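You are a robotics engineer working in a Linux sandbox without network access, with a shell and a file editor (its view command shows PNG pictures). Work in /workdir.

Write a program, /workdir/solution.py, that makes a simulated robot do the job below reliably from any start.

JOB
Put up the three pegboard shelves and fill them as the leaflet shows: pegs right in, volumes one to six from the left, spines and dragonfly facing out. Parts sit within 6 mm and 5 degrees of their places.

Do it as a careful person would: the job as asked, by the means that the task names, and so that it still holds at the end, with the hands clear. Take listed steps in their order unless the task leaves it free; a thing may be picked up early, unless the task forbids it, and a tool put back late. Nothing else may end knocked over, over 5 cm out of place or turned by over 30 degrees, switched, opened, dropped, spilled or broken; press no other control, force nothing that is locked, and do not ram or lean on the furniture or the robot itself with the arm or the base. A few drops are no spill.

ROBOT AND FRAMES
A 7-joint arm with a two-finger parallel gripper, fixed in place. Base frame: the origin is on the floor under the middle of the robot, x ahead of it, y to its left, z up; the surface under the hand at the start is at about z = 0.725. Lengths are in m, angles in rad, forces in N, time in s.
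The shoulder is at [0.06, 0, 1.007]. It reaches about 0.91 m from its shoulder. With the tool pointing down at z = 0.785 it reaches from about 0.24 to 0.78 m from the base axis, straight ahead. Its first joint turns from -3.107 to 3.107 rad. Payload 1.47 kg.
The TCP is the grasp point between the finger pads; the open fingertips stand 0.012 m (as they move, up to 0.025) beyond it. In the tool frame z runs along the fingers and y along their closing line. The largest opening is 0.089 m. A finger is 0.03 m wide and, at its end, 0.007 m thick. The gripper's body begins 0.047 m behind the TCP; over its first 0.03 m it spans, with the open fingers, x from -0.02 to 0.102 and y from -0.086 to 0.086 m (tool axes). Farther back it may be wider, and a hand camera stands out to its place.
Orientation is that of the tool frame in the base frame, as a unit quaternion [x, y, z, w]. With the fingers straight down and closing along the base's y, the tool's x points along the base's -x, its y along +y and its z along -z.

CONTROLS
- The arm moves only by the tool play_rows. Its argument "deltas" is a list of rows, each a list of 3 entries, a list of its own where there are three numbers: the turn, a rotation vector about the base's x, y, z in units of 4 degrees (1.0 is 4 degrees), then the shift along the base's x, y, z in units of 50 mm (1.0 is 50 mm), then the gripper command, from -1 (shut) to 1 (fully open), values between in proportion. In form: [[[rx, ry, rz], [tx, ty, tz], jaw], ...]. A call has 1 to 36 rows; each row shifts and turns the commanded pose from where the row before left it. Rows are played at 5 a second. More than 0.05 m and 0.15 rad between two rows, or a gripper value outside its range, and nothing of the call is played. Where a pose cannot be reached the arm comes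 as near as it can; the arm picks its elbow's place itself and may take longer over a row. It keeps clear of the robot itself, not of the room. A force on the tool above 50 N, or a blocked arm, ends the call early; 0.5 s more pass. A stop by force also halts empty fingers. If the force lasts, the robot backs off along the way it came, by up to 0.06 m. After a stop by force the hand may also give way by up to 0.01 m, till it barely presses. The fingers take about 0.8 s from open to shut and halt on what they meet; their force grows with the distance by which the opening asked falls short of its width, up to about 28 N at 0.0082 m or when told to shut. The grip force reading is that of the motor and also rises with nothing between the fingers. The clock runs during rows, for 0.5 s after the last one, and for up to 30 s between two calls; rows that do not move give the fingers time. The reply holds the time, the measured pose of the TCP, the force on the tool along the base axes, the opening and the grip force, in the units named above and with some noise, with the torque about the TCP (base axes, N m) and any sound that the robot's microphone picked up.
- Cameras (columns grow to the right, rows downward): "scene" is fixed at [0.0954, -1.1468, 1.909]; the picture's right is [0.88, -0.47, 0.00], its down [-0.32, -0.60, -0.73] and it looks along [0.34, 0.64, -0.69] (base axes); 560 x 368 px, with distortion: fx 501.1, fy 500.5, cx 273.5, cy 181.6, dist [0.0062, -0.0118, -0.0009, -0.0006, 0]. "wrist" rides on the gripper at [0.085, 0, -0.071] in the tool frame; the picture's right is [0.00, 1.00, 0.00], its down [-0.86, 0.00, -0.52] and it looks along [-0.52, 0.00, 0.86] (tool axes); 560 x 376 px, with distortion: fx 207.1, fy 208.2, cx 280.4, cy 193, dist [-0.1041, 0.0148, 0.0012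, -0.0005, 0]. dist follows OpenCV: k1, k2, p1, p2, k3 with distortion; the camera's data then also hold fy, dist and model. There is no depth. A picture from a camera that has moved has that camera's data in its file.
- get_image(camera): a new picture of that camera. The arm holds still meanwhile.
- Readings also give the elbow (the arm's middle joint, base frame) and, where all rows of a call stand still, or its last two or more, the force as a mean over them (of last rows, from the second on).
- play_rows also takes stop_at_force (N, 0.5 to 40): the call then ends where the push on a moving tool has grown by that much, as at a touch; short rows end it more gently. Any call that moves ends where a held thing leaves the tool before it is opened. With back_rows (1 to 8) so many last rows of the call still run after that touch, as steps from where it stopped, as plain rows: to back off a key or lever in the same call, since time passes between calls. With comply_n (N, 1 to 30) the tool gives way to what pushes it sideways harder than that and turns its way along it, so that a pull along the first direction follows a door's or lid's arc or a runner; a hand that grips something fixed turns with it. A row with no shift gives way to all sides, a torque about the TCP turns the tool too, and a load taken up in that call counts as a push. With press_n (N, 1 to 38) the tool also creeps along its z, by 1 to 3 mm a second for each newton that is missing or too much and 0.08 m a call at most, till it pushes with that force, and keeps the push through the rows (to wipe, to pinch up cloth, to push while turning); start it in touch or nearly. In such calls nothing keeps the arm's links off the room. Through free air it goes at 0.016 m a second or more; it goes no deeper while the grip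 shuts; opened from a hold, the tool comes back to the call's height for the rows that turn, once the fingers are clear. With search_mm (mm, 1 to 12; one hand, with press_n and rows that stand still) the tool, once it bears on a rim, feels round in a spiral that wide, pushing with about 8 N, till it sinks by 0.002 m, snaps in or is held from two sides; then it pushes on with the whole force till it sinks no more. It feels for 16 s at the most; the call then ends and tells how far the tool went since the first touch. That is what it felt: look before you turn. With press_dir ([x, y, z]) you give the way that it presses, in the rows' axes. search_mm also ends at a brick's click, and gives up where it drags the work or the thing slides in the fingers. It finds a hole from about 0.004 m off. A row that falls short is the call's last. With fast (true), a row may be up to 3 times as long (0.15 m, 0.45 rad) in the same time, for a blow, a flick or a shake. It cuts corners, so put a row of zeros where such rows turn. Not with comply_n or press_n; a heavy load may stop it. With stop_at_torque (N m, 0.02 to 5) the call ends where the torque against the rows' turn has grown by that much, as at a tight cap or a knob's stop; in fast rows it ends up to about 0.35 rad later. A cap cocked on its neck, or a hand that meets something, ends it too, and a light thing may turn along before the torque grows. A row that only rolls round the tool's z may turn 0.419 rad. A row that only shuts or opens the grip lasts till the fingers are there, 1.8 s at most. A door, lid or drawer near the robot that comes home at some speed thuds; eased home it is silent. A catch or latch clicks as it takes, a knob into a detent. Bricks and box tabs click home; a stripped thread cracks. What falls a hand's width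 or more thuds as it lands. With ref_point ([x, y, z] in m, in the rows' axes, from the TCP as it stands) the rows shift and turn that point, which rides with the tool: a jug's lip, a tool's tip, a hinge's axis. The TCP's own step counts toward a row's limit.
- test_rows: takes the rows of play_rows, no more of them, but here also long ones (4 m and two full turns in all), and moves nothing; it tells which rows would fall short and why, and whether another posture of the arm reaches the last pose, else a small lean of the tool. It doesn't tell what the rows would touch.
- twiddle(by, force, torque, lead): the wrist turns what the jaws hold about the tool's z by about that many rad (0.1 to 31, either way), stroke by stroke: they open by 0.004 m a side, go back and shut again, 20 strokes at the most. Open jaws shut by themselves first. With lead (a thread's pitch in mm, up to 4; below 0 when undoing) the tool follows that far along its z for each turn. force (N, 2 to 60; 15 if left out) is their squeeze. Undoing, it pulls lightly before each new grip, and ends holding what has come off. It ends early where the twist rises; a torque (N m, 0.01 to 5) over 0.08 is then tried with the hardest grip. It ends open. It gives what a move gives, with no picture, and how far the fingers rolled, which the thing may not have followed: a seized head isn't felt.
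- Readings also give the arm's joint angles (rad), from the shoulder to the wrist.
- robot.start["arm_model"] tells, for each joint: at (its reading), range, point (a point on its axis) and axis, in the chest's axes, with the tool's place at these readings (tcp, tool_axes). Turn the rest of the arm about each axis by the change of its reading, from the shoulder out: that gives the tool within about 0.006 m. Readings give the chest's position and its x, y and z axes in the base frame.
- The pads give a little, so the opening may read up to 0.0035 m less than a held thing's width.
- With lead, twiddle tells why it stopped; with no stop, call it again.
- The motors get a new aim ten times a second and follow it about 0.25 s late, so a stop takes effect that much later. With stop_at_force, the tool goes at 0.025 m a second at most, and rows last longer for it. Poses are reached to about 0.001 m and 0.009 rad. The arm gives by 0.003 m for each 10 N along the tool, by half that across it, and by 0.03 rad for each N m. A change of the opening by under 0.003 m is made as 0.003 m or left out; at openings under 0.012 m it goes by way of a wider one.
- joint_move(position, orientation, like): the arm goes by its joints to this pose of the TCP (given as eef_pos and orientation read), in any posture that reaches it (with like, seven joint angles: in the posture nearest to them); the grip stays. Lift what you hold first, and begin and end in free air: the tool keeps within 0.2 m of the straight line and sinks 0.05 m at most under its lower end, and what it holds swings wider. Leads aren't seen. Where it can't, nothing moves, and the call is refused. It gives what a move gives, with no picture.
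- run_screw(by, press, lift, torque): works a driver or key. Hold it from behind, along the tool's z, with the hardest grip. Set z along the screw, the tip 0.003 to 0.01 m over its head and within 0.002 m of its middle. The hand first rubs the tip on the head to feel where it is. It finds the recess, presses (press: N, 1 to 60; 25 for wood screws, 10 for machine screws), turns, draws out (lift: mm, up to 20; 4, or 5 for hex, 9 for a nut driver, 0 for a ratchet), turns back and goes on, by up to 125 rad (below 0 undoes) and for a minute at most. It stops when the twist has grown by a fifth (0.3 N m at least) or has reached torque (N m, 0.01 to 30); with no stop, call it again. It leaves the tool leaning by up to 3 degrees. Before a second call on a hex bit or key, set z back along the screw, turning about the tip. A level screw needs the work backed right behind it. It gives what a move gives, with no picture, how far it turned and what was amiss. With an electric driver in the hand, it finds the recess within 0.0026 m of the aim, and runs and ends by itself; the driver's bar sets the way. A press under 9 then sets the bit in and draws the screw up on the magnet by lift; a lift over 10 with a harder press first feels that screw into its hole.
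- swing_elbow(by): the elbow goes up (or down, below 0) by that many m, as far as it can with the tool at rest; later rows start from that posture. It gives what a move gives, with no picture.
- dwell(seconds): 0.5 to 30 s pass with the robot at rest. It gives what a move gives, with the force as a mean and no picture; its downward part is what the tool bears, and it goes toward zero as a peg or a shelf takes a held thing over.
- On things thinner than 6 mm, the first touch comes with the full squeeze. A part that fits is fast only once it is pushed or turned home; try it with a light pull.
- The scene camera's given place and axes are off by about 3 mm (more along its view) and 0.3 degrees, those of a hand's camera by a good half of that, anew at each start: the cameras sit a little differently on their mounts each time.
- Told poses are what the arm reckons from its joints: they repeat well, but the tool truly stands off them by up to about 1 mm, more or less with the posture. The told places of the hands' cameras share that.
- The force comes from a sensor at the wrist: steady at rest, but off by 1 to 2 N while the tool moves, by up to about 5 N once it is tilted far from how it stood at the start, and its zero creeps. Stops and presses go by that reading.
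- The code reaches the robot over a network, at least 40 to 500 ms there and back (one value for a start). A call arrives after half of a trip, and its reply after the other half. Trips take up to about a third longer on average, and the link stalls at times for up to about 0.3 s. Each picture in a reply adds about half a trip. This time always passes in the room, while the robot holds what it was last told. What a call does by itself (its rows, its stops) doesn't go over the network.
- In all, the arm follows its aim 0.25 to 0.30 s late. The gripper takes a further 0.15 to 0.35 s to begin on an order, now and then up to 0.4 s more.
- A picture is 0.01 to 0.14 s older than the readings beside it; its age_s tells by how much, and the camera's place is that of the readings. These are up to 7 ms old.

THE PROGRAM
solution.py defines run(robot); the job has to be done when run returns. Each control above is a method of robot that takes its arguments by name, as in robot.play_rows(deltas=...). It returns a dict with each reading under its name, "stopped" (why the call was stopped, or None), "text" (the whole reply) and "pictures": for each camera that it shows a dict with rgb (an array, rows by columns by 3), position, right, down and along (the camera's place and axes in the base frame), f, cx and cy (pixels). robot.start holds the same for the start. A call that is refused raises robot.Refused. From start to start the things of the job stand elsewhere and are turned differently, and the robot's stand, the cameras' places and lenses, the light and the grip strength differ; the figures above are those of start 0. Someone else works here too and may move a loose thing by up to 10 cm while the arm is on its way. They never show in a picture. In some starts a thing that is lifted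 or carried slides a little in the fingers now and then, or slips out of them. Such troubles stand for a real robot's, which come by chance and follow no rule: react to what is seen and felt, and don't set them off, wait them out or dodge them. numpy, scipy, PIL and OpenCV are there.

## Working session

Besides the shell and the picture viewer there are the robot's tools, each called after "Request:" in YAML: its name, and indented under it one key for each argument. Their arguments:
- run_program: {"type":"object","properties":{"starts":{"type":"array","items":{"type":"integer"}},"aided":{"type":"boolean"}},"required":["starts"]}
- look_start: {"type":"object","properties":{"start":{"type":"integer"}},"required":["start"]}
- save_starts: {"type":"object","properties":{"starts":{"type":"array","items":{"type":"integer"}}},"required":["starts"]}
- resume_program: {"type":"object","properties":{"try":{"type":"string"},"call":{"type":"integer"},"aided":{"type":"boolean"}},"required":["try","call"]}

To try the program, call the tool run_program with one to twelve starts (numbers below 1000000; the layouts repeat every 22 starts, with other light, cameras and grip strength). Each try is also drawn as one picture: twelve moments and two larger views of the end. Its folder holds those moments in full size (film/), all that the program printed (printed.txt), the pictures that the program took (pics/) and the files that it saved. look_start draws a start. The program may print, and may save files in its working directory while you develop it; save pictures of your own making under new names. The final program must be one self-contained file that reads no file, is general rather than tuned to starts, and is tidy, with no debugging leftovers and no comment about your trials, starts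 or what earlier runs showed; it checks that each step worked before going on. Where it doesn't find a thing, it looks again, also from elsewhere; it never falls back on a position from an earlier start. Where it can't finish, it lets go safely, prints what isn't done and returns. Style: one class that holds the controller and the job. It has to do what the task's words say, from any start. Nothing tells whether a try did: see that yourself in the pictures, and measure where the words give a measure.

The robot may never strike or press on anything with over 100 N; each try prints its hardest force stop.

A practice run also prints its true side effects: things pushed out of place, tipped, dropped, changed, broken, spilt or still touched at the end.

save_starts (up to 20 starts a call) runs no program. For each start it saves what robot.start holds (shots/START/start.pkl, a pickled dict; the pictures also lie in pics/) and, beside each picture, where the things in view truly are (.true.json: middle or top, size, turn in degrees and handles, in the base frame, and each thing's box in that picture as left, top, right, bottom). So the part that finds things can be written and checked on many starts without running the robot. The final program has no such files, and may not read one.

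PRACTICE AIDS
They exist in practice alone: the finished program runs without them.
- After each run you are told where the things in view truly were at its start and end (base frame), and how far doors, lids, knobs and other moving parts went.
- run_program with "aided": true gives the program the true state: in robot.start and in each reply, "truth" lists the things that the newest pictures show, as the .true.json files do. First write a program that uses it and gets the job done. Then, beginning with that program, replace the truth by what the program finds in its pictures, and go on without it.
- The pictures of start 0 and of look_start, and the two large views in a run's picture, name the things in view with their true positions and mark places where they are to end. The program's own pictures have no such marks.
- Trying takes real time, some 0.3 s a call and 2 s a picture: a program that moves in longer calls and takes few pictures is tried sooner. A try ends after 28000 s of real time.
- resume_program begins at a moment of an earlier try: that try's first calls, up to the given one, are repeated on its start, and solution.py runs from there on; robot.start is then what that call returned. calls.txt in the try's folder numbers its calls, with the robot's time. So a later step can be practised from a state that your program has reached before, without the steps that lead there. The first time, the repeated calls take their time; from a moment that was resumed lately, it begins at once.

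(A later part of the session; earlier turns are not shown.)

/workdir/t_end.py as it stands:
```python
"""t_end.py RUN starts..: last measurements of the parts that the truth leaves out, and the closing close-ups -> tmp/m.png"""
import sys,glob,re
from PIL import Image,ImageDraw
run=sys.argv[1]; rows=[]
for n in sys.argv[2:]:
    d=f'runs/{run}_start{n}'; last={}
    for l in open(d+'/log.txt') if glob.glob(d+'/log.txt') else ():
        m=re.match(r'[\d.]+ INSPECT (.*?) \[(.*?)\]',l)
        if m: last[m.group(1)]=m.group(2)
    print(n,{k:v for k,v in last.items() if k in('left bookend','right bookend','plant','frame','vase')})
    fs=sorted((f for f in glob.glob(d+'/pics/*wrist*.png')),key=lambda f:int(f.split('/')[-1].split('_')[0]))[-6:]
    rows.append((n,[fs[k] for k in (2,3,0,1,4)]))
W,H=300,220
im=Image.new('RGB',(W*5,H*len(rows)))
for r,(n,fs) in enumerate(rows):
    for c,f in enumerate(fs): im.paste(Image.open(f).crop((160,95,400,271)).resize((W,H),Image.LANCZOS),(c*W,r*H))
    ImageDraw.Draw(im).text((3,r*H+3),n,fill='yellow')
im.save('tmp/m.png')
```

Request:
run_program:
  starts: [453,454,455,461,443,457]
  aided: false

```text
start 453: the program ran to its end; ended at 2203 s after 1278 calls; force stops 0; side effects: none; picture: runs/035_start453/film.png
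truly, at the start (base frame, m): oak peg middle [0.55, 0.158, 0.746], turned -90.0 degrees; oak peg middle [0.55, 0.112, 0.746], turned -90.0 degrees; short walnut board middle [0.54, -0.175, 0.783], turned 0.0 degrees; oak peg middle [0.55, 0.062, 0.746], turned -90.0 degrees; oak peg middle [0.55, 0.012, 0.746], turned -90.0 degrees; long walnut board middle [0.66, -0.28, 0.783], turned -90.0 degrees; oak peg middle [0.55, -0.038, 0.746], turned -90.0 degrees; oak peg middle [0.55, -0.092, 0.746], turned -90.0 degrees; short walnut board middle [0.54, -0.245, 0.783], turned 0.0 degrees; blue pocket volume middle [0.611, 0.303, 0.79], turned -91.0 degrees; green pocket volume middle [0.592, 0.469, 0.79], turned -95.0 degrees; red pocket volume middle [0.661, 0.22, 0.79], turned -95.0 degrees; cream pocket volume middle [0.609, 0.36, 0.79], turned -105.0 degrees; teal pocket volume middle [0.624, 0.262, 0.79], turned -90.0 degrees; brown pocket volume middle [0.76, 0.453, 0.79], turned -97.0 degrees; small black bookend middle [0.526, 0.258, 0.765], turned -172.0 degrees
truly, at the end (base frame, m): oak peg middle [0.777, 0.331, 0.888], turned -90.0 degrees; oak peg middle [0.777, 0.251, 0.888], turned -91.0 degrees; short walnut board middle [0.762, 0.289, 0.9], turned 90.0 degrees; oak peg middle [0.777, 0.171, 0.808], turned -90.0 degrees; oak peg middle [0.777, -0.07, 0.808], turned -90.0 degrees; long walnut board middle [0.761, 0.049, 0.82], turned 91.0 degrees; oak peg middle [0.777, -0.149, 0.968], turned -90.0 degrees; oak peg middle [0.777, -0.23, 0.968], turned -89.0 degrees; short walnut board middle [0.762, -0.191, 0.98], turned 90.0 degrees; blue pocket volume middle [0.763, 0.108, 0.893], turned -90.0 degrees; green pocket volume middle [0.76, 0.086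, 0.893], turned -90.0 degrees; red pocket volume middle [0.761, 0.063, 0.893], turned -90.0 degrees; cream pocket volume middle [0.761, 0.038, 0.893], turned -90.0 degrees; teal pocket volume middle [0.761, 0.016, 0.893], turned -89.0 degrees; brown pocket volume middle [0.76, -0.008, 0.893], turned -90.0 degrees; small black bookend middle [0.762, 0.139, 0.868], turned 90.0 degrees
a move was stopped in row 5: the held thing left the tool; the commanded pose is now the measured one
All parts are in their places.

start 454: the program ran to its end; ended at 2610 s after 1188 calls; force stops 0; side effects: none; picture: runs/035_start454/film.png
truly, at the start (base frame, m): oak peg middle [0.55, 0.108, 0.746], turned -90.0 degrees; oak peg middle [0.55, 0.062, 0.746], turned -90.0 degrees; short walnut board middle [0.54, -0.225, 0.783], turned 0.0 degrees; oak peg middle [0.55, 0.012, 0.746], turned -90.0 degrees; oak peg middle [0.55, -0.038, 0.746], turned -90.0 degrees; long walnut board middle [0.66, -0.33, 0.783], turned -90.0 degrees; oak peg middle [0.55, -0.088, 0.746], turned -90.0 degrees; oak peg middle [0.55, -0.142, 0.746], turned -90.0 degrees; short walnut board middle [0.54, -0.295, 0.783], turned 0.0 degrees; blue pocket volume middle [0.544, 0.265, 0.79], turned -97.0 degrees; green pocket volume middle [0.59, 0.424, 0.79], turned -93.0 degrees; red pocket volume middle [0.647, 0.17, 0.79], turned -88.0 degrees; cream pocket volume middle [0.581, 0.312, 0.79], turned -95.0 degrees; teal pocket volume middle [0.623, 0.222, 0.79], turned -91.0 degrees; brown pocket volume middle [0.733, 0.376, 0.79], turned -124.0 degrees; small black bookend middle [0.437, 0.359, 0.765], turned 40.0 degrees
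truly, at the end (base frame, m): oak peg middle [0.777, 0.28, 0.888], turned -90.0 degrees; oak peg middle [0.777, 0.2, 0.888], turned -90.0 degrees; short walnut board middle [0.762, 0.238, 0.9], turned 90.0 degrees; oak peg middle [0.777, 0.121, 0.808], turned -90.0 degrees; oak peg middle [0.777, -0.12, 0.808], turned -90.0 degrees; long walnut board middle [0.762, 0.0, 0.82], turned 90.0 degrees; oak peg middle [0.777, -0.2, 0.968], turned -90.0 degrees; oak peg middle [0.777, -0.28, 0.968], turned -89.0 degrees; short walnut board middle [0.762, -0.24, 0.98], turned 90.0 degrees; blue pocket volume middle [0.762, 0.059, 0.893], turned -90.0 degrees; green pocket volume middle [0.761, 0.034, 0.893], turned -90.0 degrees; red pocket volume middle [0.761, 0.012, 0.893], turned -90.0 degrees; cream pocket volume middle [0.761, -0.01, 0.893], turned -90.0 degrees; teal pocket volume middle [0.76, -0.035, 0.893], turned -90.0 degrees; brown pocket volume middle [0.761, -0.059, 0.893], turned -90.0 degrees; small black bookend middle [0.763, 0.09, 0.868], turned 90.0 degrees
All parts are in their places.

start 455: the program ran to its end; ended at 2213 s after 1269 calls; force stops 0; side effects: none; picture: runs/035_start455/film.png
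truly, at the start (base frame, m): oak peg middle [0.55, 0.058, 0.746], turned -90.0 degrees; oak peg middle [0.55, 0.012, 0.746], turned -90.0 degrees; short walnut board middle [0.54, -0.275, 0.783], turned 0.0 degrees; oak peg middle [0.55, -0.038, 0.746], turned -90.0 degrees; oak peg middle [0.55, -0.088, 0.746], turned -90.0 degrees; long walnut board middle [0.66, -0.38, 0.783], turned -90.0 degrees; oak peg middle [0.55, -0.138, 0.746], turned -90.0 degrees; oak peg middle [0.55, -0.192, 0.746], turned -90.0 degrees; short walnut board middle [0.54, -0.345, 0.783], turned 0.0 degrees; blue pocket volume middle [0.544, 0.203, 0.79], turned -85.0 degrees; green pocket volume middle [0.72, 0.396, 0.79], turned -114.0 degrees; red pocket volume middle [0.646, 0.124, 0.79], turned -92.0 degrees; cream pocket volume middle [0.733, 0.267, 0.79], turned -107.0 degrees; teal pocket volume middle [0.7, 0.209, 0.79], turned -81.0 degrees; brown pocket volume middle [0.607, 0.344, 0.79], turned -72.0 degrees; small black bookend middle [0.383, 0.243, 0.765], turned 98.0 degrees
truly, at the end (base frame, m): oak peg middle [0.777, 0.231, 0.888], turned -90.0 degrees; oak peg middle [0.777, 0.151, 0.888], turned -91.0 degrees; short walnut board middle [0.762, 0.192, 0.9], turned 90.0 degrees; oak peg middle [0.777, 0.07, 0.808], turned -90.0 degrees; oak peg middle [0.777, -0.169, 0.808], turned -91.0 degrees; long walnut board middle [0.762, -0.05, 0.82], turned 90.0 degrees; oak peg middle [0.777, -0.25, 0.968], turned -90.0 degrees; oak peg middle [0.777, -0.33, 0.968], turned -90.0 degrees; short walnut board middle [0.762, -0.287, 0.98], turned 90.0 degrees; blue pocket volume middle [0.762, 0.008, 0.893], turned -90.0 degrees; green pocket volume middle [0.76, -0.015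, 0.893], turned -90.0 degrees; red pocket volume middle [0.759, -0.038, 0.893], turned -90.0 degrees; cream pocket volume middle [0.759, -0.061, 0.893], turned -90.0 degrees; teal pocket volume middle [0.76, -0.085, 0.893], turned -90.0 degrees; brown pocket volume middle [0.759, -0.109, 0.893], turned -90.0 degrees; small black bookend middle [0.763, 0.04, 0.868], turned 91.0 degrees
All parts are in their places.

start 461: the program ran to its end; ended at 3082 s after 1482 calls; force stops 0; side effects: none; picture: runs/035_start461/film.png
truly, at the start (base frame, m): oak peg middle [0.55, 0.108, 0.746], turned -90.0 degrees; oak peg middle [0.55, 0.062, 0.746], turned -90.0 degrees; short walnut board middle [0.54, -0.225, 0.783], turned 0.0 degrees; oak peg middle [0.55, 0.012, 0.746], turned -90.0 degrees; oak peg middle [0.55, -0.038, 0.746], turned -90.0 degrees; long walnut board middle [0.66, -0.33, 0.783], turned -90.0 degrees; oak peg middle [0.55, -0.088, 0.746], turned -90.0 degrees; oak peg middle [0.55, -0.142, 0.746], turned -90.0 degrees; short walnut board middle [0.54, -0.295, 0.783], turned 0.0 degrees; blue pocket volume middle [0.612, 0.255, 0.79], turned -83.0 degrees; green pocket volume middle [0.74, 0.417, 0.79], turned -58.0 degrees; red pocket volume middle [0.638, 0.166, 0.79], turned -97.0 degrees; cream pocket volume middle [0.666, 0.317, 0.79], turned -89.0 degrees; teal pocket volume middle [0.624, 0.212, 0.79], turned -90.0 degrees; brown pocket volume middle [0.588, 0.403, 0.79], turned -117.0 degrees; small black bookend middle [0.732, 0.237, 0.765], turned 43.0 degrees
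truly, at the end (base frame, m): oak peg middle [0.777, 0.281, 0.888], turned -91.0 degrees; oak peg middle [0.777, 0.201, 0.888], turned -91.0 degrees; short walnut board middle [0.762, 0.241, 0.9], turned 90.0 degrees; oak peg middle [0.777, 0.122, 0.808], turned -92.0 degrees; oak peg middle [0.777, -0.119, 0.808], turned -91.0 degrees; long walnut board middle [0.762, 0.003, 0.82], turned 90.0 degrees; oak peg middle [0.777, -0.199, 0.968], turned -91.0 degrees; oak peg middle [0.777, -0.28, 0.968], turned -90.0 degrees; short walnut board middle [0.762, -0.24, 0.98], turned 90.0 degrees; blue pocket volume middle [0.762, 0.059, 0.893], turned -90.0 degrees; green pocket volume middle [0.761, 0.036, 0.893], turned -90.0 degrees; red pocket volume middle [0.761, 0.013, 0.893], turned -90.0 degrees; cream pocket volume middle [0.761, -0.01, 0.893], turned -90.0 degrees; teal pocket volume middle [0.76, -0.033, 0.893], turned -90.0 degrees; brown pocket volume middle [0.761, -0.056, 0.893], turned -90.0 degrees; small black bookend middle [0.761, 0.091, 0.868], turned 90.0 degrees
the volume 6 slipped out of the fingers
the frame slipped out of the fingers
All parts are in their places.

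start 443: the program ran to its end; ended at 2267 s after 1251 calls; force stops 0; side effects: none; picture: runs/035_start443/film.png
truly, at the start (base frame, m): oak peg middle [0.55, 0.008, 0.746], turned -90.0 degrees; oak peg middle [0.55, -0.038, 0.746], turned -90.0 degrees; short walnut board middle [0.54, -0.325, 0.783], turned 0.0 degrees; oak peg middle [0.55, -0.088, 0.746], turned -90.0 degrees; oak peg middle [0.55, -0.138, 0.746], turned -90.0 degrees; long walnut board middle [0.66, -0.43, 0.783], turned -90.0 degrees; oak peg middle [0.55, -0.188, 0.746], turned -90.0 degrees; oak peg middle [0.55, -0.242, 0.746], turned -90.0 degrees; short walnut board middle [0.54, -0.395, 0.783], turned 0.0 degrees; blue pocket volume middle [0.614, 0.153, 0.79], turned -93.0 degrees; green pocket volume middle [0.642, 0.322, 0.79], turned -94.0 degrees; red pocket volume middle [0.739, 0.106, 0.79], turned -53.0 degrees; cream pocket volume middle [0.552, 0.206, 0.79], turned -75.0 degrees; teal pocket volume middle [0.585, 0.061, 0.79], turned -72.0 degrees; brown pocket volume middle [0.611, 0.273, 0.79], turned -85.0 degrees; small black bookend middle [0.432, 0.233, 0.765], turned -110.0 degrees
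truly, at the end (base frame, m): oak peg middle [0.777, 0.181, 0.888], turned -90.0 degrees; oak peg middle [0.777, 0.1, 0.888], turned -90.0 degrees; short walnut board middle [0.762, 0.14, 0.9], turned 90.0 degrees; oak peg middle [0.777, 0.02, 0.808], turned -90.0 degrees; oak peg middle [0.777, -0.22, 0.808], turned -90.0 degrees; long walnut board middle [0.762, -0.101, 0.82], turned 90.0 degrees; oak peg middle [0.777, -0.301, 0.968], turned -89.0 degrees; oak peg middle [0.777, -0.381, 0.968], turned -88.0 degrees; short walnut board middle [0.762, -0.341, 0.98], turned 90.0 degrees; blue pocket volume middle [0.762, -0.042, 0.893], turned -90.0 degrees; green pocket volume middle [0.762, -0.066, 0.893], turned -90.0 degrees; red pocket volume middle [0.761, -0.089, 0.893], turned -90.0 degrees; cream pocket volume middle [0.76, -0.111, 0.893], turned -90.0 degrees; teal pocket volume middle [0.76, -0.135, 0.893], turned -90.0 degrees; brown pocket volume middle [0.761, -0.158, 0.893], turned -90.0 degrees; small black bookend middle [0.76, -0.191, 0.868], turned -90.0 degrees
the arm found no way there
All parts are in their places.

start 457: the program ran to its end; ended at 2162 s after 1186 calls; force stops 0; side effects: none; picture: runs/035_start457/film.png
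truly, at the start (base frame, m): oak peg middle [0.55, 0.008, 0.746], turned -90.0 degrees; oak peg middle [0.55, -0.038, 0.746], turned -90.0 degrees; short walnut board middle [0.54, -0.325, 0.783], turned 0.0 degrees; oak peg middle [0.55, -0.088, 0.746], turned -90.0 degrees; oak peg middle [0.55, -0.138, 0.746], turned -90.0 degrees; long walnut board middle [0.66, -0.43, 0.783], turned -90.0 degrees; oak peg middle [0.55, -0.188, 0.746], turned -90.0 degrees; oak peg middle [0.55, -0.242, 0.746], turned -90.0 degrees; short walnut board middle [0.54, -0.395, 0.783], turned 0.0 degrees; blue pocket volume middle [0.701, 0.16, 0.79], turned -96.0 degrees; green pocket volume middle [0.587, 0.345, 0.79], turned -112.0 degrees; red pocket volume middle [0.649, 0.069, 0.79], turned -89.0 degrees; cream pocket volume middle [0.661, 0.216, 0.79], turned -83.0 degrees; teal pocket volume middle [0.643, 0.114, 0.79], turned -87.0 degrees; brown pocket volume middle [0.702, 0.298, 0.79], turned -95.0 degrees; small black bookend middle [0.496, 0.184, 0.765], turned -169.0 degrees
truly, at the end (base frame, m): oak peg middle [0.777, 0.181, 0.888], turned -90.0 degrees; oak peg middle [0.777, 0.1, 0.888], turned -90.0 degrees; short walnut board middle [0.762, 0.142, 0.9], turned 90.0 degrees; oak peg middle [0.777, 0.021, 0.808], turned -91.0 degrees; oak peg middle [0.777, -0.219, 0.808], turned -91.0 degrees; long walnut board middle [0.762, -0.099, 0.82], turned 90.0 degrees; oak peg middle [0.777, -0.299, 0.968], turned -90.0 degrees; oak peg middle [0.777, -0.381, 0.968], turned -89.0 degrees; short walnut board middle [0.762, -0.339, 0.98], turned 90.0 degrees; blue pocket volume middle [0.762, -0.041, 0.893], turned -90.0 degrees; green pocket volume middle [0.759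, -0.064, 0.893], turned -90.0 degrees; red pocket volume middle [0.759, -0.086, 0.893], turned -90.0 degrees; cream pocket volume middle [0.76, -0.111, 0.893], turned -90.0 degrees; teal pocket volume middle [0.761, -0.134, 0.893], turned -90.0 degrees; brown pocket volume middle [0.76, -0.158, 0.893], turned -90.0 degrees; small black bookend middle [0.759, -0.191, 0.868], turned -90.0 degrees
All parts are in their places.
```

```bash
cd /workdir && md5sum solution.py && timeout 100 python t_end.py 035 453 454 455 461 443 457
```

```text
a3f7408373b5fd0c3c659136a8787a26  solution.py
453 {}
454 {}
455 {}
461 {}
443 {}
457 {}
```

View /workdir/tmp/m.png

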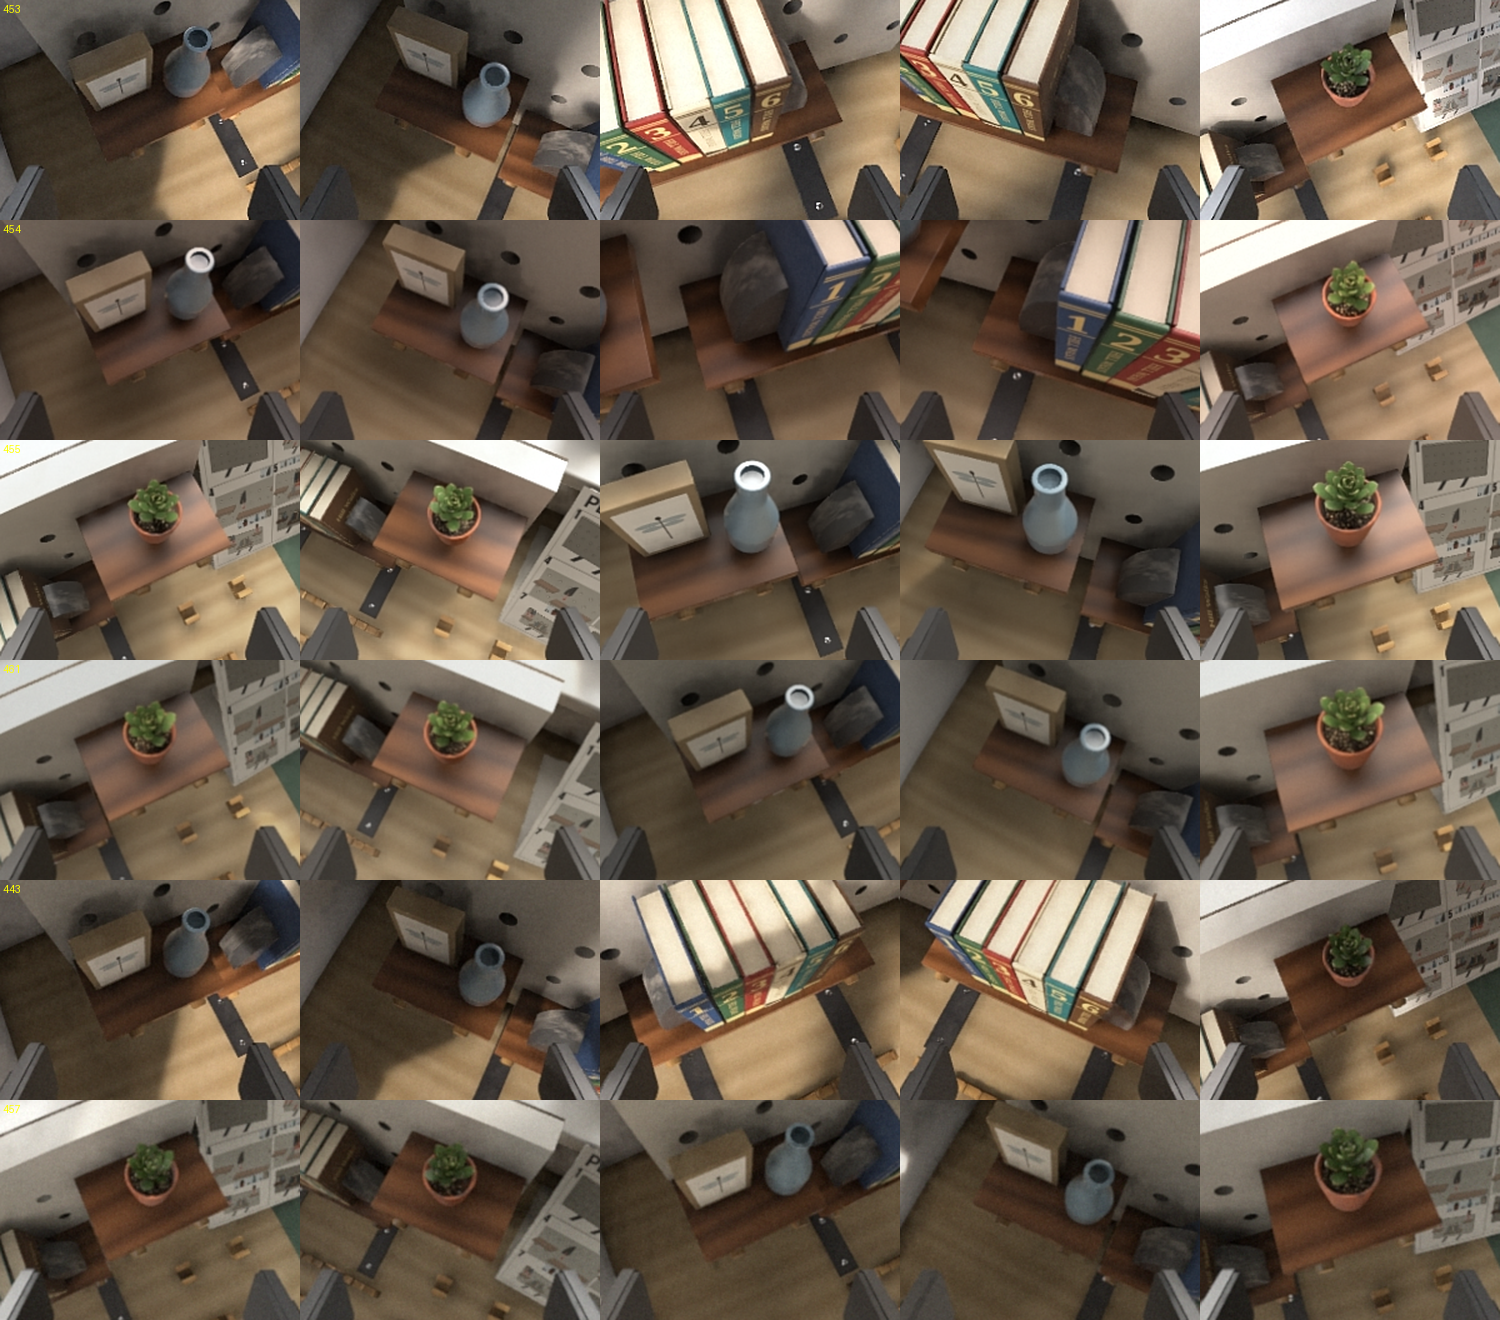

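```bash
cd /workdir && for n in 453 454 455 461 443 457; do d=runs/035_start$n; echo $n $(ls -tr $d/pics | head -1 | xargs -I{} stat -c %y $d/pics/{} | cut -c12-19) $(stat -c %y $d/film.png | cut -c12-19); ls $d | tr '\n' ' '; echo; done; stat -c %y old/solution_final_035.py; df -h /workdir | tail -1
```

```text
453 00:00:00 00:00:00
calls.txt film film.png pics printed.txt solution.py 
454 00:00:00 00:00:00
calls.txt film film.png pics printed.txt solution.py 
455 00:00:00 00:00:00
calls.txt film film.png pics printed.txt solution.py 
461 00:00:00 00:00:00
calls.txt film film.png pics printed.txt solution.py 
443 00:00:00 00:00:00
calls.txt film film.png pics printed.txt solution.py 
457 00:00:00 00:00:00
calls.txt film film.png pics printed.txt solution.py 
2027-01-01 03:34:46.526805813 +0000
/dev/vda        252G  9.0G   73G  12% /
```

View /workdir/runs/035_start461/film.png

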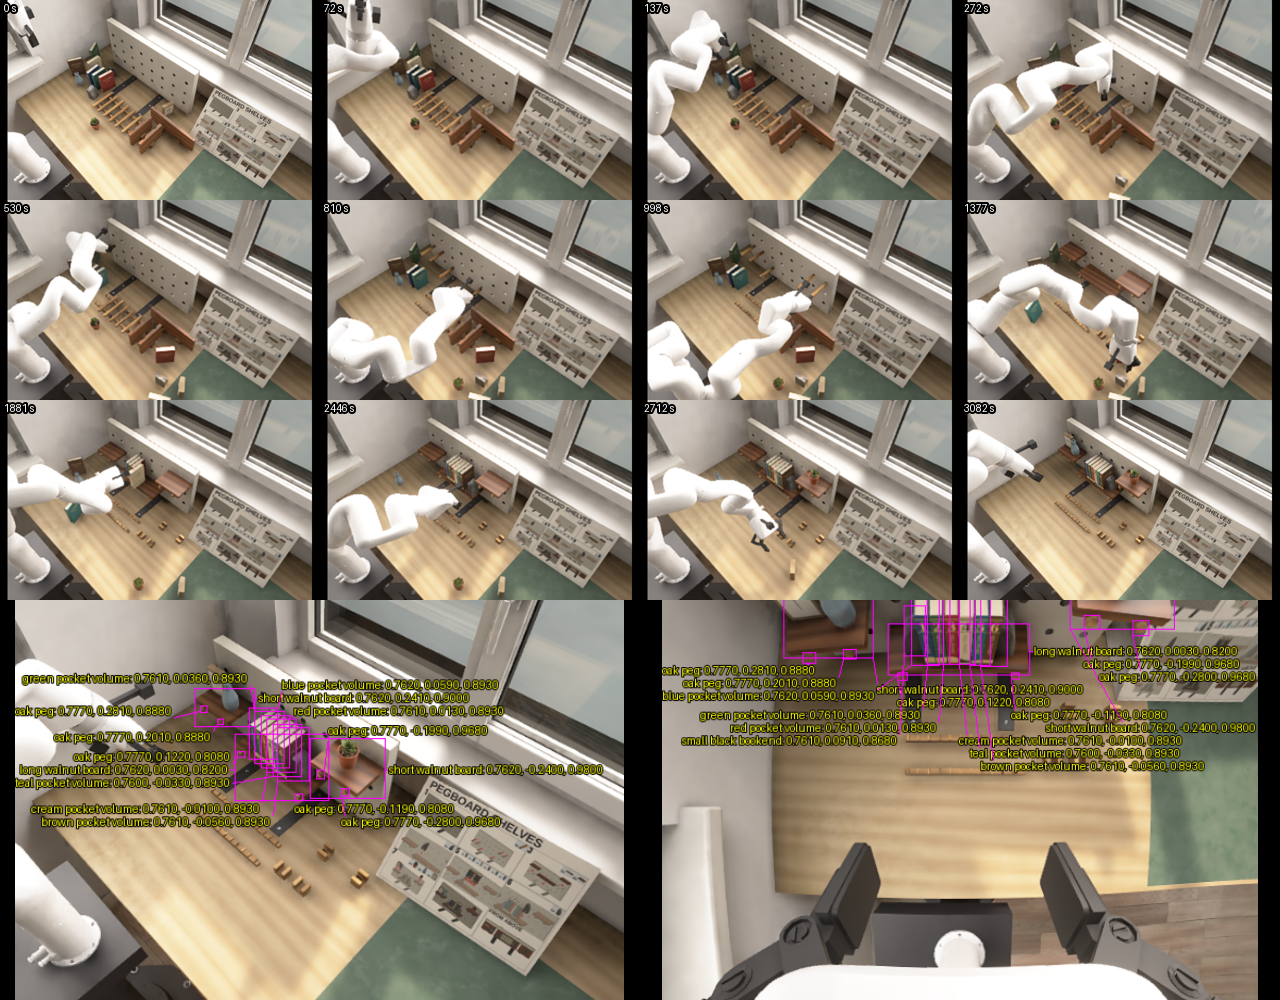

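Request:
run_program:
  starts: [450,458,460,446]
  aided: false

```text
start 450: the program ran to its end; ended at 2231 s after 1219 calls; force stops 0; side effects: none; picture: runs/036_start450/film.png
truly, at the start (base frame, m): oak peg middle [0.55, 0.058, 0.746], turned -90.0 degrees; oak peg middle [0.55, 0.012, 0.746], turned -90.0 degrees; short walnut board middle [0.54, -0.275, 0.783], turned 0.0 degrees; oak peg middle [0.55, -0.038, 0.746], turned -90.0 degrees; oak peg middle [0.55, -0.088, 0.746], turned -90.0 degrees; long walnut board middle [0.66, -0.38, 0.783], turned -90.0 degrees; oak peg middle [0.55, -0.138, 0.746], turned -90.0 degrees; oak peg middle [0.55, -0.192, 0.746], turned -90.0 degrees; short walnut board middle [0.54, -0.345, 0.783], turned 0.0 degrees; blue pocket volume middle [0.549, 0.2, 0.79], turned -89.0 degrees; green pocket volume middle [0.756, 0.313, 0.79], turned -105.0 degrees; red pocket volume middle [0.753, 0.152, 0.79], turned -73.0 degrees; cream pocket volume middle [0.665, 0.215, 0.79], turned -83.0 degrees; teal pocket volume middle [0.551, 0.141, 0.79], turned -107.0 degrees; brown pocket volume middle [0.647, 0.29, 0.79], turned -97.0 degrees; small black bookend middle [0.33, 0.329, 0.765], turned 144.0 degrees
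truly, at the end (base frame, m): oak peg middle [0.777, 0.23, 0.888], turned -90.0 degrees; oak peg middle [0.777, 0.15, 0.888], turned -91.0 degrees; short walnut board middle [0.762, 0.191, 0.9], turned 90.0 degrees; oak peg middle [0.777, 0.071, 0.808], turned -91.0 degrees; oak peg middle [0.777, -0.17, 0.808], turned -90.0 degrees; long walnut board middle [0.762, -0.05, 0.82], turned 90.0 degrees; oak peg middle [0.777, -0.25, 0.968], turned -90.0 degrees; oak peg middle [0.777, -0.33, 0.968], turned -89.0 degrees; short walnut board middle [0.762, -0.289, 0.98], turned 90.0 degrees; blue pocket volume middle [0.762, 0.008, 0.893], turned -90.0 degrees; green pocket volume middle [0.761, -0.014, 0.893], turned -90.0 degrees; red pocket volume middle [0.76, -0.037, 0.893], turned -90.0 degrees; cream pocket volume middle [0.759, -0.061, 0.893], turned -90.0 degrees; teal pocket volume middle [0.759, -0.084, 0.893], turned -90.0 degrees; brown pocket volume middle [0.76, -0.109, 0.893], turned -90.0 degrees; small black bookend middle [0.763, 0.04, 0.868], turned 91.0 degrees
All parts are in their places.

start 458: the program ran to its end; ended at 2199 s after 1162 calls; force stops 0; side effects: none; picture: runs/036_start458/film.png
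truly, at the start (base frame, m): oak peg middle [0.55, 0.058, 0.746], turned -90.0 degrees; oak peg middle [0.55, 0.012, 0.746], turned -90.0 degrees; short walnut board middle [0.54, -0.275, 0.783], turned 0.0 degrees; oak peg middle [0.55, -0.038, 0.746], turned -90.0 degrees; oak peg middle [0.55, -0.088, 0.746], turned -90.0 degrees; long walnut board middle [0.66, -0.38, 0.783], turned -90.0 degrees; oak peg middle [0.55, -0.138, 0.746], turned -90.0 degrees; oak peg middle [0.55, -0.192, 0.746], turned -90.0 degrees; short walnut board middle [0.54, -0.345, 0.783], turned 0.0 degrees; blue pocket volume middle [0.629, 0.218, 0.79], turned -92.0 degrees; green pocket volume middle [0.674, 0.379, 0.79], turned -99.0 degrees; red pocket volume middle [0.626, 0.103, 0.79], turned -94.0 degrees; cream pocket volume middle [0.558, 0.274, 0.79], turned -97.0 degrees; teal pocket volume middle [0.611, 0.149, 0.79], turned -91.0 degrees; brown pocket volume middle [0.699, 0.283, 0.79], turned -100.0 degrees; small black bookend middle [0.384, 0.207, 0.765], turned 83.0 degrees
truly, at the end (base frame, m): oak peg middle [0.777, 0.231, 0.888], turned -90.0 degrees; oak peg middle [0.777, 0.15, 0.888], turned -90.0 degrees; short walnut board middle [0.762, 0.189, 0.9], turned 90.0 degrees; oak peg middle [0.777, 0.07, 0.808], turned -90.0 degrees; oak peg middle [0.777, -0.169, 0.808], turned -91.0 degrees; long walnut board middle [0.762, -0.05, 0.82], turned 90.0 degrees; oak peg middle [0.777, -0.251, 0.968], turned -89.0 degrees; oak peg middle [0.777, -0.331, 0.968], turned -88.0 degrees; short walnut board middle [0.762, -0.291, 0.98], turned 90.0 degrees; blue pocket volume middle [0.763, 0.007, 0.893], turned -89.0 degrees; green pocket volume middle [0.759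, -0.016, 0.893], turned -90.0 degrees; red pocket volume middle [0.76, -0.039, 0.893], turned -90.0 degrees; cream pocket volume middle [0.76, -0.063, 0.893], turned -90.0 degrees; teal pocket volume middle [0.759, -0.085, 0.893], turned -90.0 degrees; brown pocket volume middle [0.761, -0.109, 0.893], turned -90.0 degrees; small black bookend middle [0.762, 0.039, 0.868], turned 90.0 degrees
All parts are in their places.

start 460: the program ran to its end; ended at 2218 s after 1329 calls; force stops 0; side effects: none; picture: runs/036_start460/film.png
truly, at the start (base frame, m): oak peg middle [0.55, 0.008, 0.746], turned -90.0 degrees; oak peg middle [0.55, -0.038, 0.746], turned -90.0 degrees; short walnut board middle [0.54, -0.325, 0.783], turned 0.0 degrees; oak peg middle [0.55, -0.088, 0.746], turned -90.0 degrees; oak peg middle [0.55, -0.138, 0.746], turned -90.0 degrees; long walnut board middle [0.66, -0.43, 0.783], turned -90.0 degrees; oak peg middle [0.55, -0.188, 0.746], turned -90.0 degrees; oak peg middle [0.55, -0.242, 0.746], turned -90.0 degrees; short walnut board middle [0.54, -0.395, 0.783], turned 0.0 degrees; blue pocket volume middle [0.6, 0.173, 0.79], turned -93.0 degrees; green pocket volume middle [0.591, 0.352, 0.79], turned -77.0 degrees; red pocket volume middle [0.74, 0.082, 0.79], turned -110.0 degrees; cream pocket volume middle [0.603, 0.224, 0.79], turned -97.0 degrees; teal pocket volume middle [0.621, 0.089, 0.79], turned -87.0 degrees; brown pocket volume middle [0.695, 0.28, 0.79], turned -94.0 degrees; small black bookend middle [0.525, 0.28, 0.765], turned -79.0 degrees
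truly, at the end (base frame, m): oak peg middle [0.777, 0.181, 0.888], turned -91.0 degrees; oak peg middle [0.777, 0.102, 0.888], turned -92.0 degrees; short walnut board middle [0.762, 0.143, 0.9], turned 90.0 degrees; oak peg middle [0.777, 0.021, 0.808], turned -91.0 degrees; oak peg middle [0.777, -0.219, 0.808], turned -91.0 degrees; long walnut board middle [0.762, -0.1, 0.82], turned 90.0 degrees; oak peg middle [0.777, -0.3, 0.968], turned -90.0 degrees; oak peg middle [0.777, -0.38, 0.968], turned -89.0 degrees; short walnut board middle [0.762, -0.339, 0.98], turned 90.0 degrees; blue pocket volume middle [0.767, -0.041, 0.893], turned -90.0 degrees; green pocket volume middle [0.76, -0.063, 0.893], turned -90.0 degrees; red pocket volume middle [0.759, -0.086, 0.893], turned -90.0 degrees; cream pocket volume middle [0.761, -0.11, 0.893], turned -89.0 degrees; teal pocket volume middle [0.759, -0.133, 0.893], turned -90.0 degrees; brown pocket volume middle [0.759, -0.157, 0.893], turned -90.0 degrees; small black bookend middle [0.761, -0.192, 0.868], turned -90.0 degrees
something stood in the way
All parts are in their places.

start 446: the program ran to its end; ended at 5232 s after 3331 calls; force stops 0; side effects: none; picture: runs/036_start446/film.png
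truly, at the start (base frame, m): oak peg middle [0.55, 0.058, 0.746], turned -90.0 degrees; oak peg middle [0.55, 0.012, 0.746], turned -90.0 degrees; short walnut board middle [0.54, -0.275, 0.783], turned 0.0 degrees; oak peg middle [0.55, -0.038, 0.746], turned -90.0 degrees; oak peg middle [0.55, -0.088, 0.746], turned -90.0 degrees; long walnut board middle [0.66, -0.38, 0.783], turned -90.0 degrees; oak peg middle [0.55, -0.138, 0.746], turned -90.0 degrees; oak peg middle [0.55, -0.192, 0.746], turned -90.0 degrees; short walnut board middle [0.54, -0.345, 0.783], turned 0.0 degrees; blue pocket volume middle [0.625, 0.219, 0.79], turned -92.0 degrees; green pocket volume middle [0.698, 0.403, 0.79], turned -79.0 degrees; red pocket volume middle [0.622, 0.116, 0.79], turned -85.0 degrees; cream pocket volume middle [0.73, 0.216, 0.79], turned -120.0 degrees; teal pocket volume middle [0.617, 0.17, 0.79], turned -84.0 degrees; brown pocket volume middle [0.602, 0.295, 0.79], turned -77.0 degrees; small black bookend middle [0.361, 0.209, 0.765], turned 38.0 degrees
truly, at the end (base frame, m): oak peg middle [0.777, 0.23, 0.888], turned -89.0 degrees; oak peg middle [0.777, 0.151, 0.888], turned -91.0 degrees; short walnut board middle [0.762, 0.19, 0.9], turned 90.0 degrees; oak peg middle [0.777, 0.071, 0.808], turned -91.0 degrees; oak peg middle [0.777, -0.169, 0.808], turned -90.0 degrees; long walnut board middle [0.762, -0.05, 0.82], turned 90.0 degrees; oak peg middle [0.777, -0.25, 0.968], turned -90.0 degrees; oak peg middle [0.777, -0.331, 0.968], turned -89.0 degrees; short walnut board middle [0.762, -0.291, 0.98], turned 90.0 degrees; blue pocket volume middle [0.762, 0.008, 0.893], turned -90.0 degrees; green pocket volume middle [0.76, -0.016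, 0.893], turned -90.0 degrees; red pocket volume middle [0.759, -0.038, 0.893], turned -90.0 degrees; cream pocket volume middle [0.761, -0.061, 0.893], turned -90.0 degrees; teal pocket volume middle [0.759, -0.085, 0.893], turned -90.0 degrees; brown pocket volume middle [0.759, -0.108, 0.893], turned -90.0 degrees; small black bookend middle [0.763, 0.039, 0.868], turned 91.0 degrees
the frame slipped out of the fingers
the volume 6 slipped out of the fingers
the arm found no way there
the arm found no way there
the right bookend slipped out of the fingers
the right bookend slipped out of the fingers
the frame slipped out of the fingers
the fingers did not get hold of the frame
the frame is not where it was
there is no way to take the frame to its place
there is no way to take the frame to its place
there is no way to take the frame to its place
there is no way to take the frame to its place
Not done: frame
```

```bash
cd /workdir && md5sum solution.py && timeout 100 python t_end.py 036 450 458 460 446
```

```text
a3f7408373b5fd0c3c659136a8787a26  solution.py
450 {}
458 {}
460 {}
446 {}
```

View /workdir/tmp/m.png

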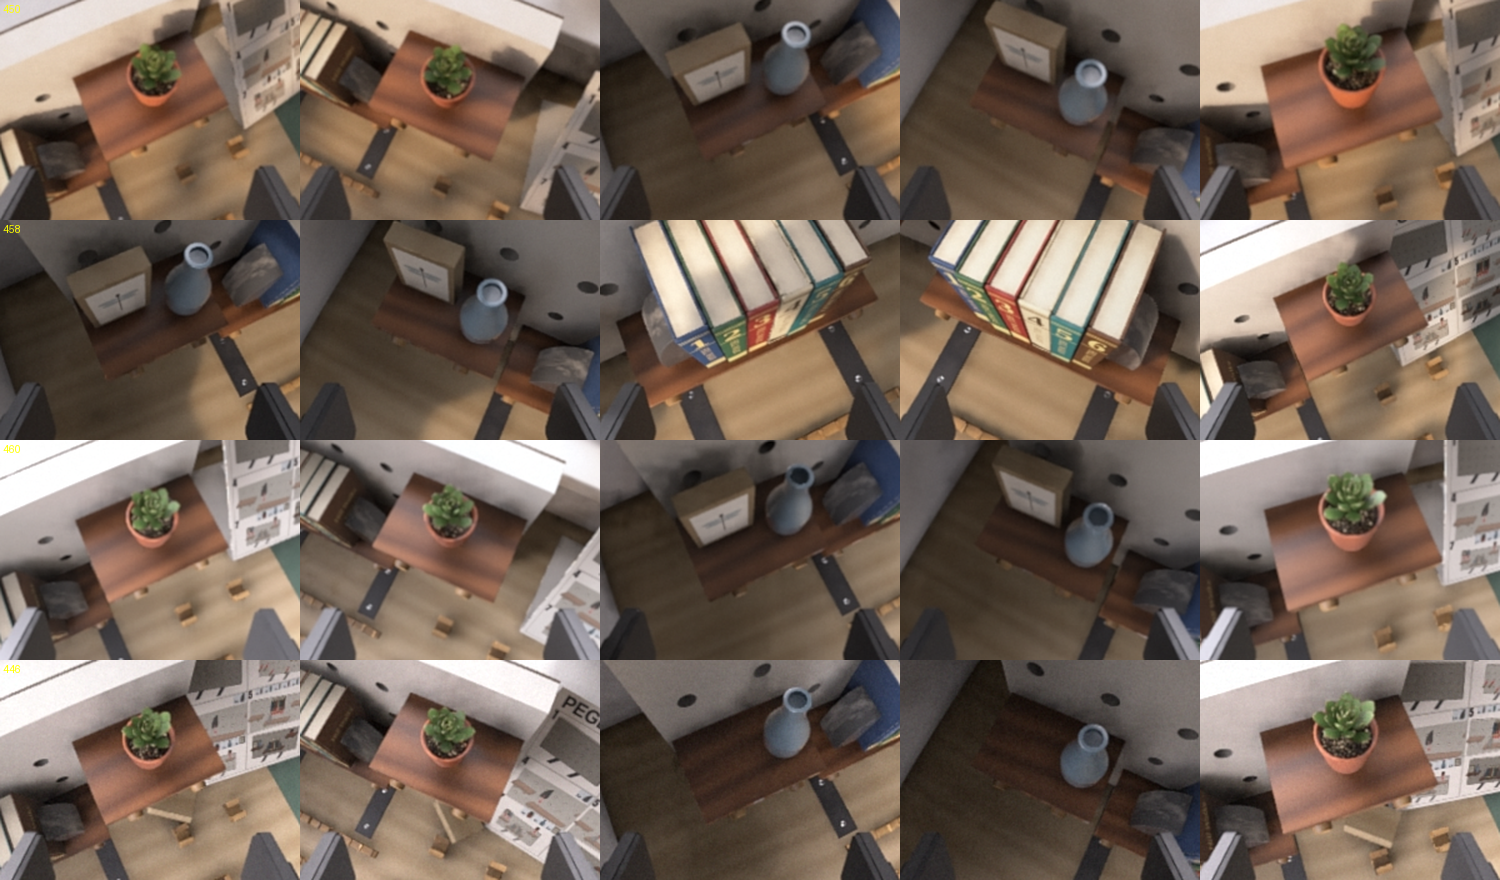

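View /workdir/runs/036_start446/film.png

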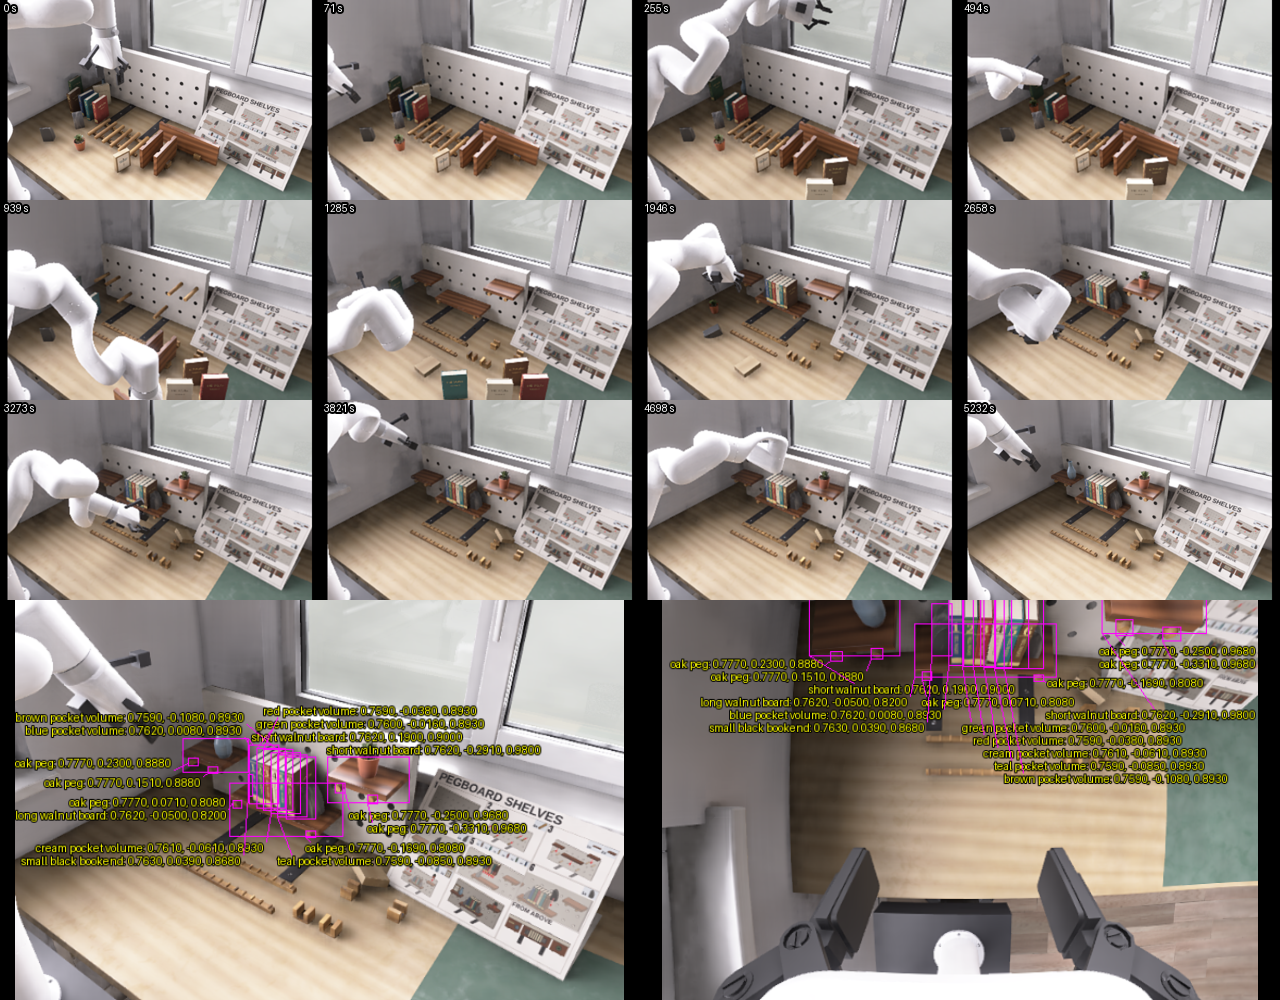

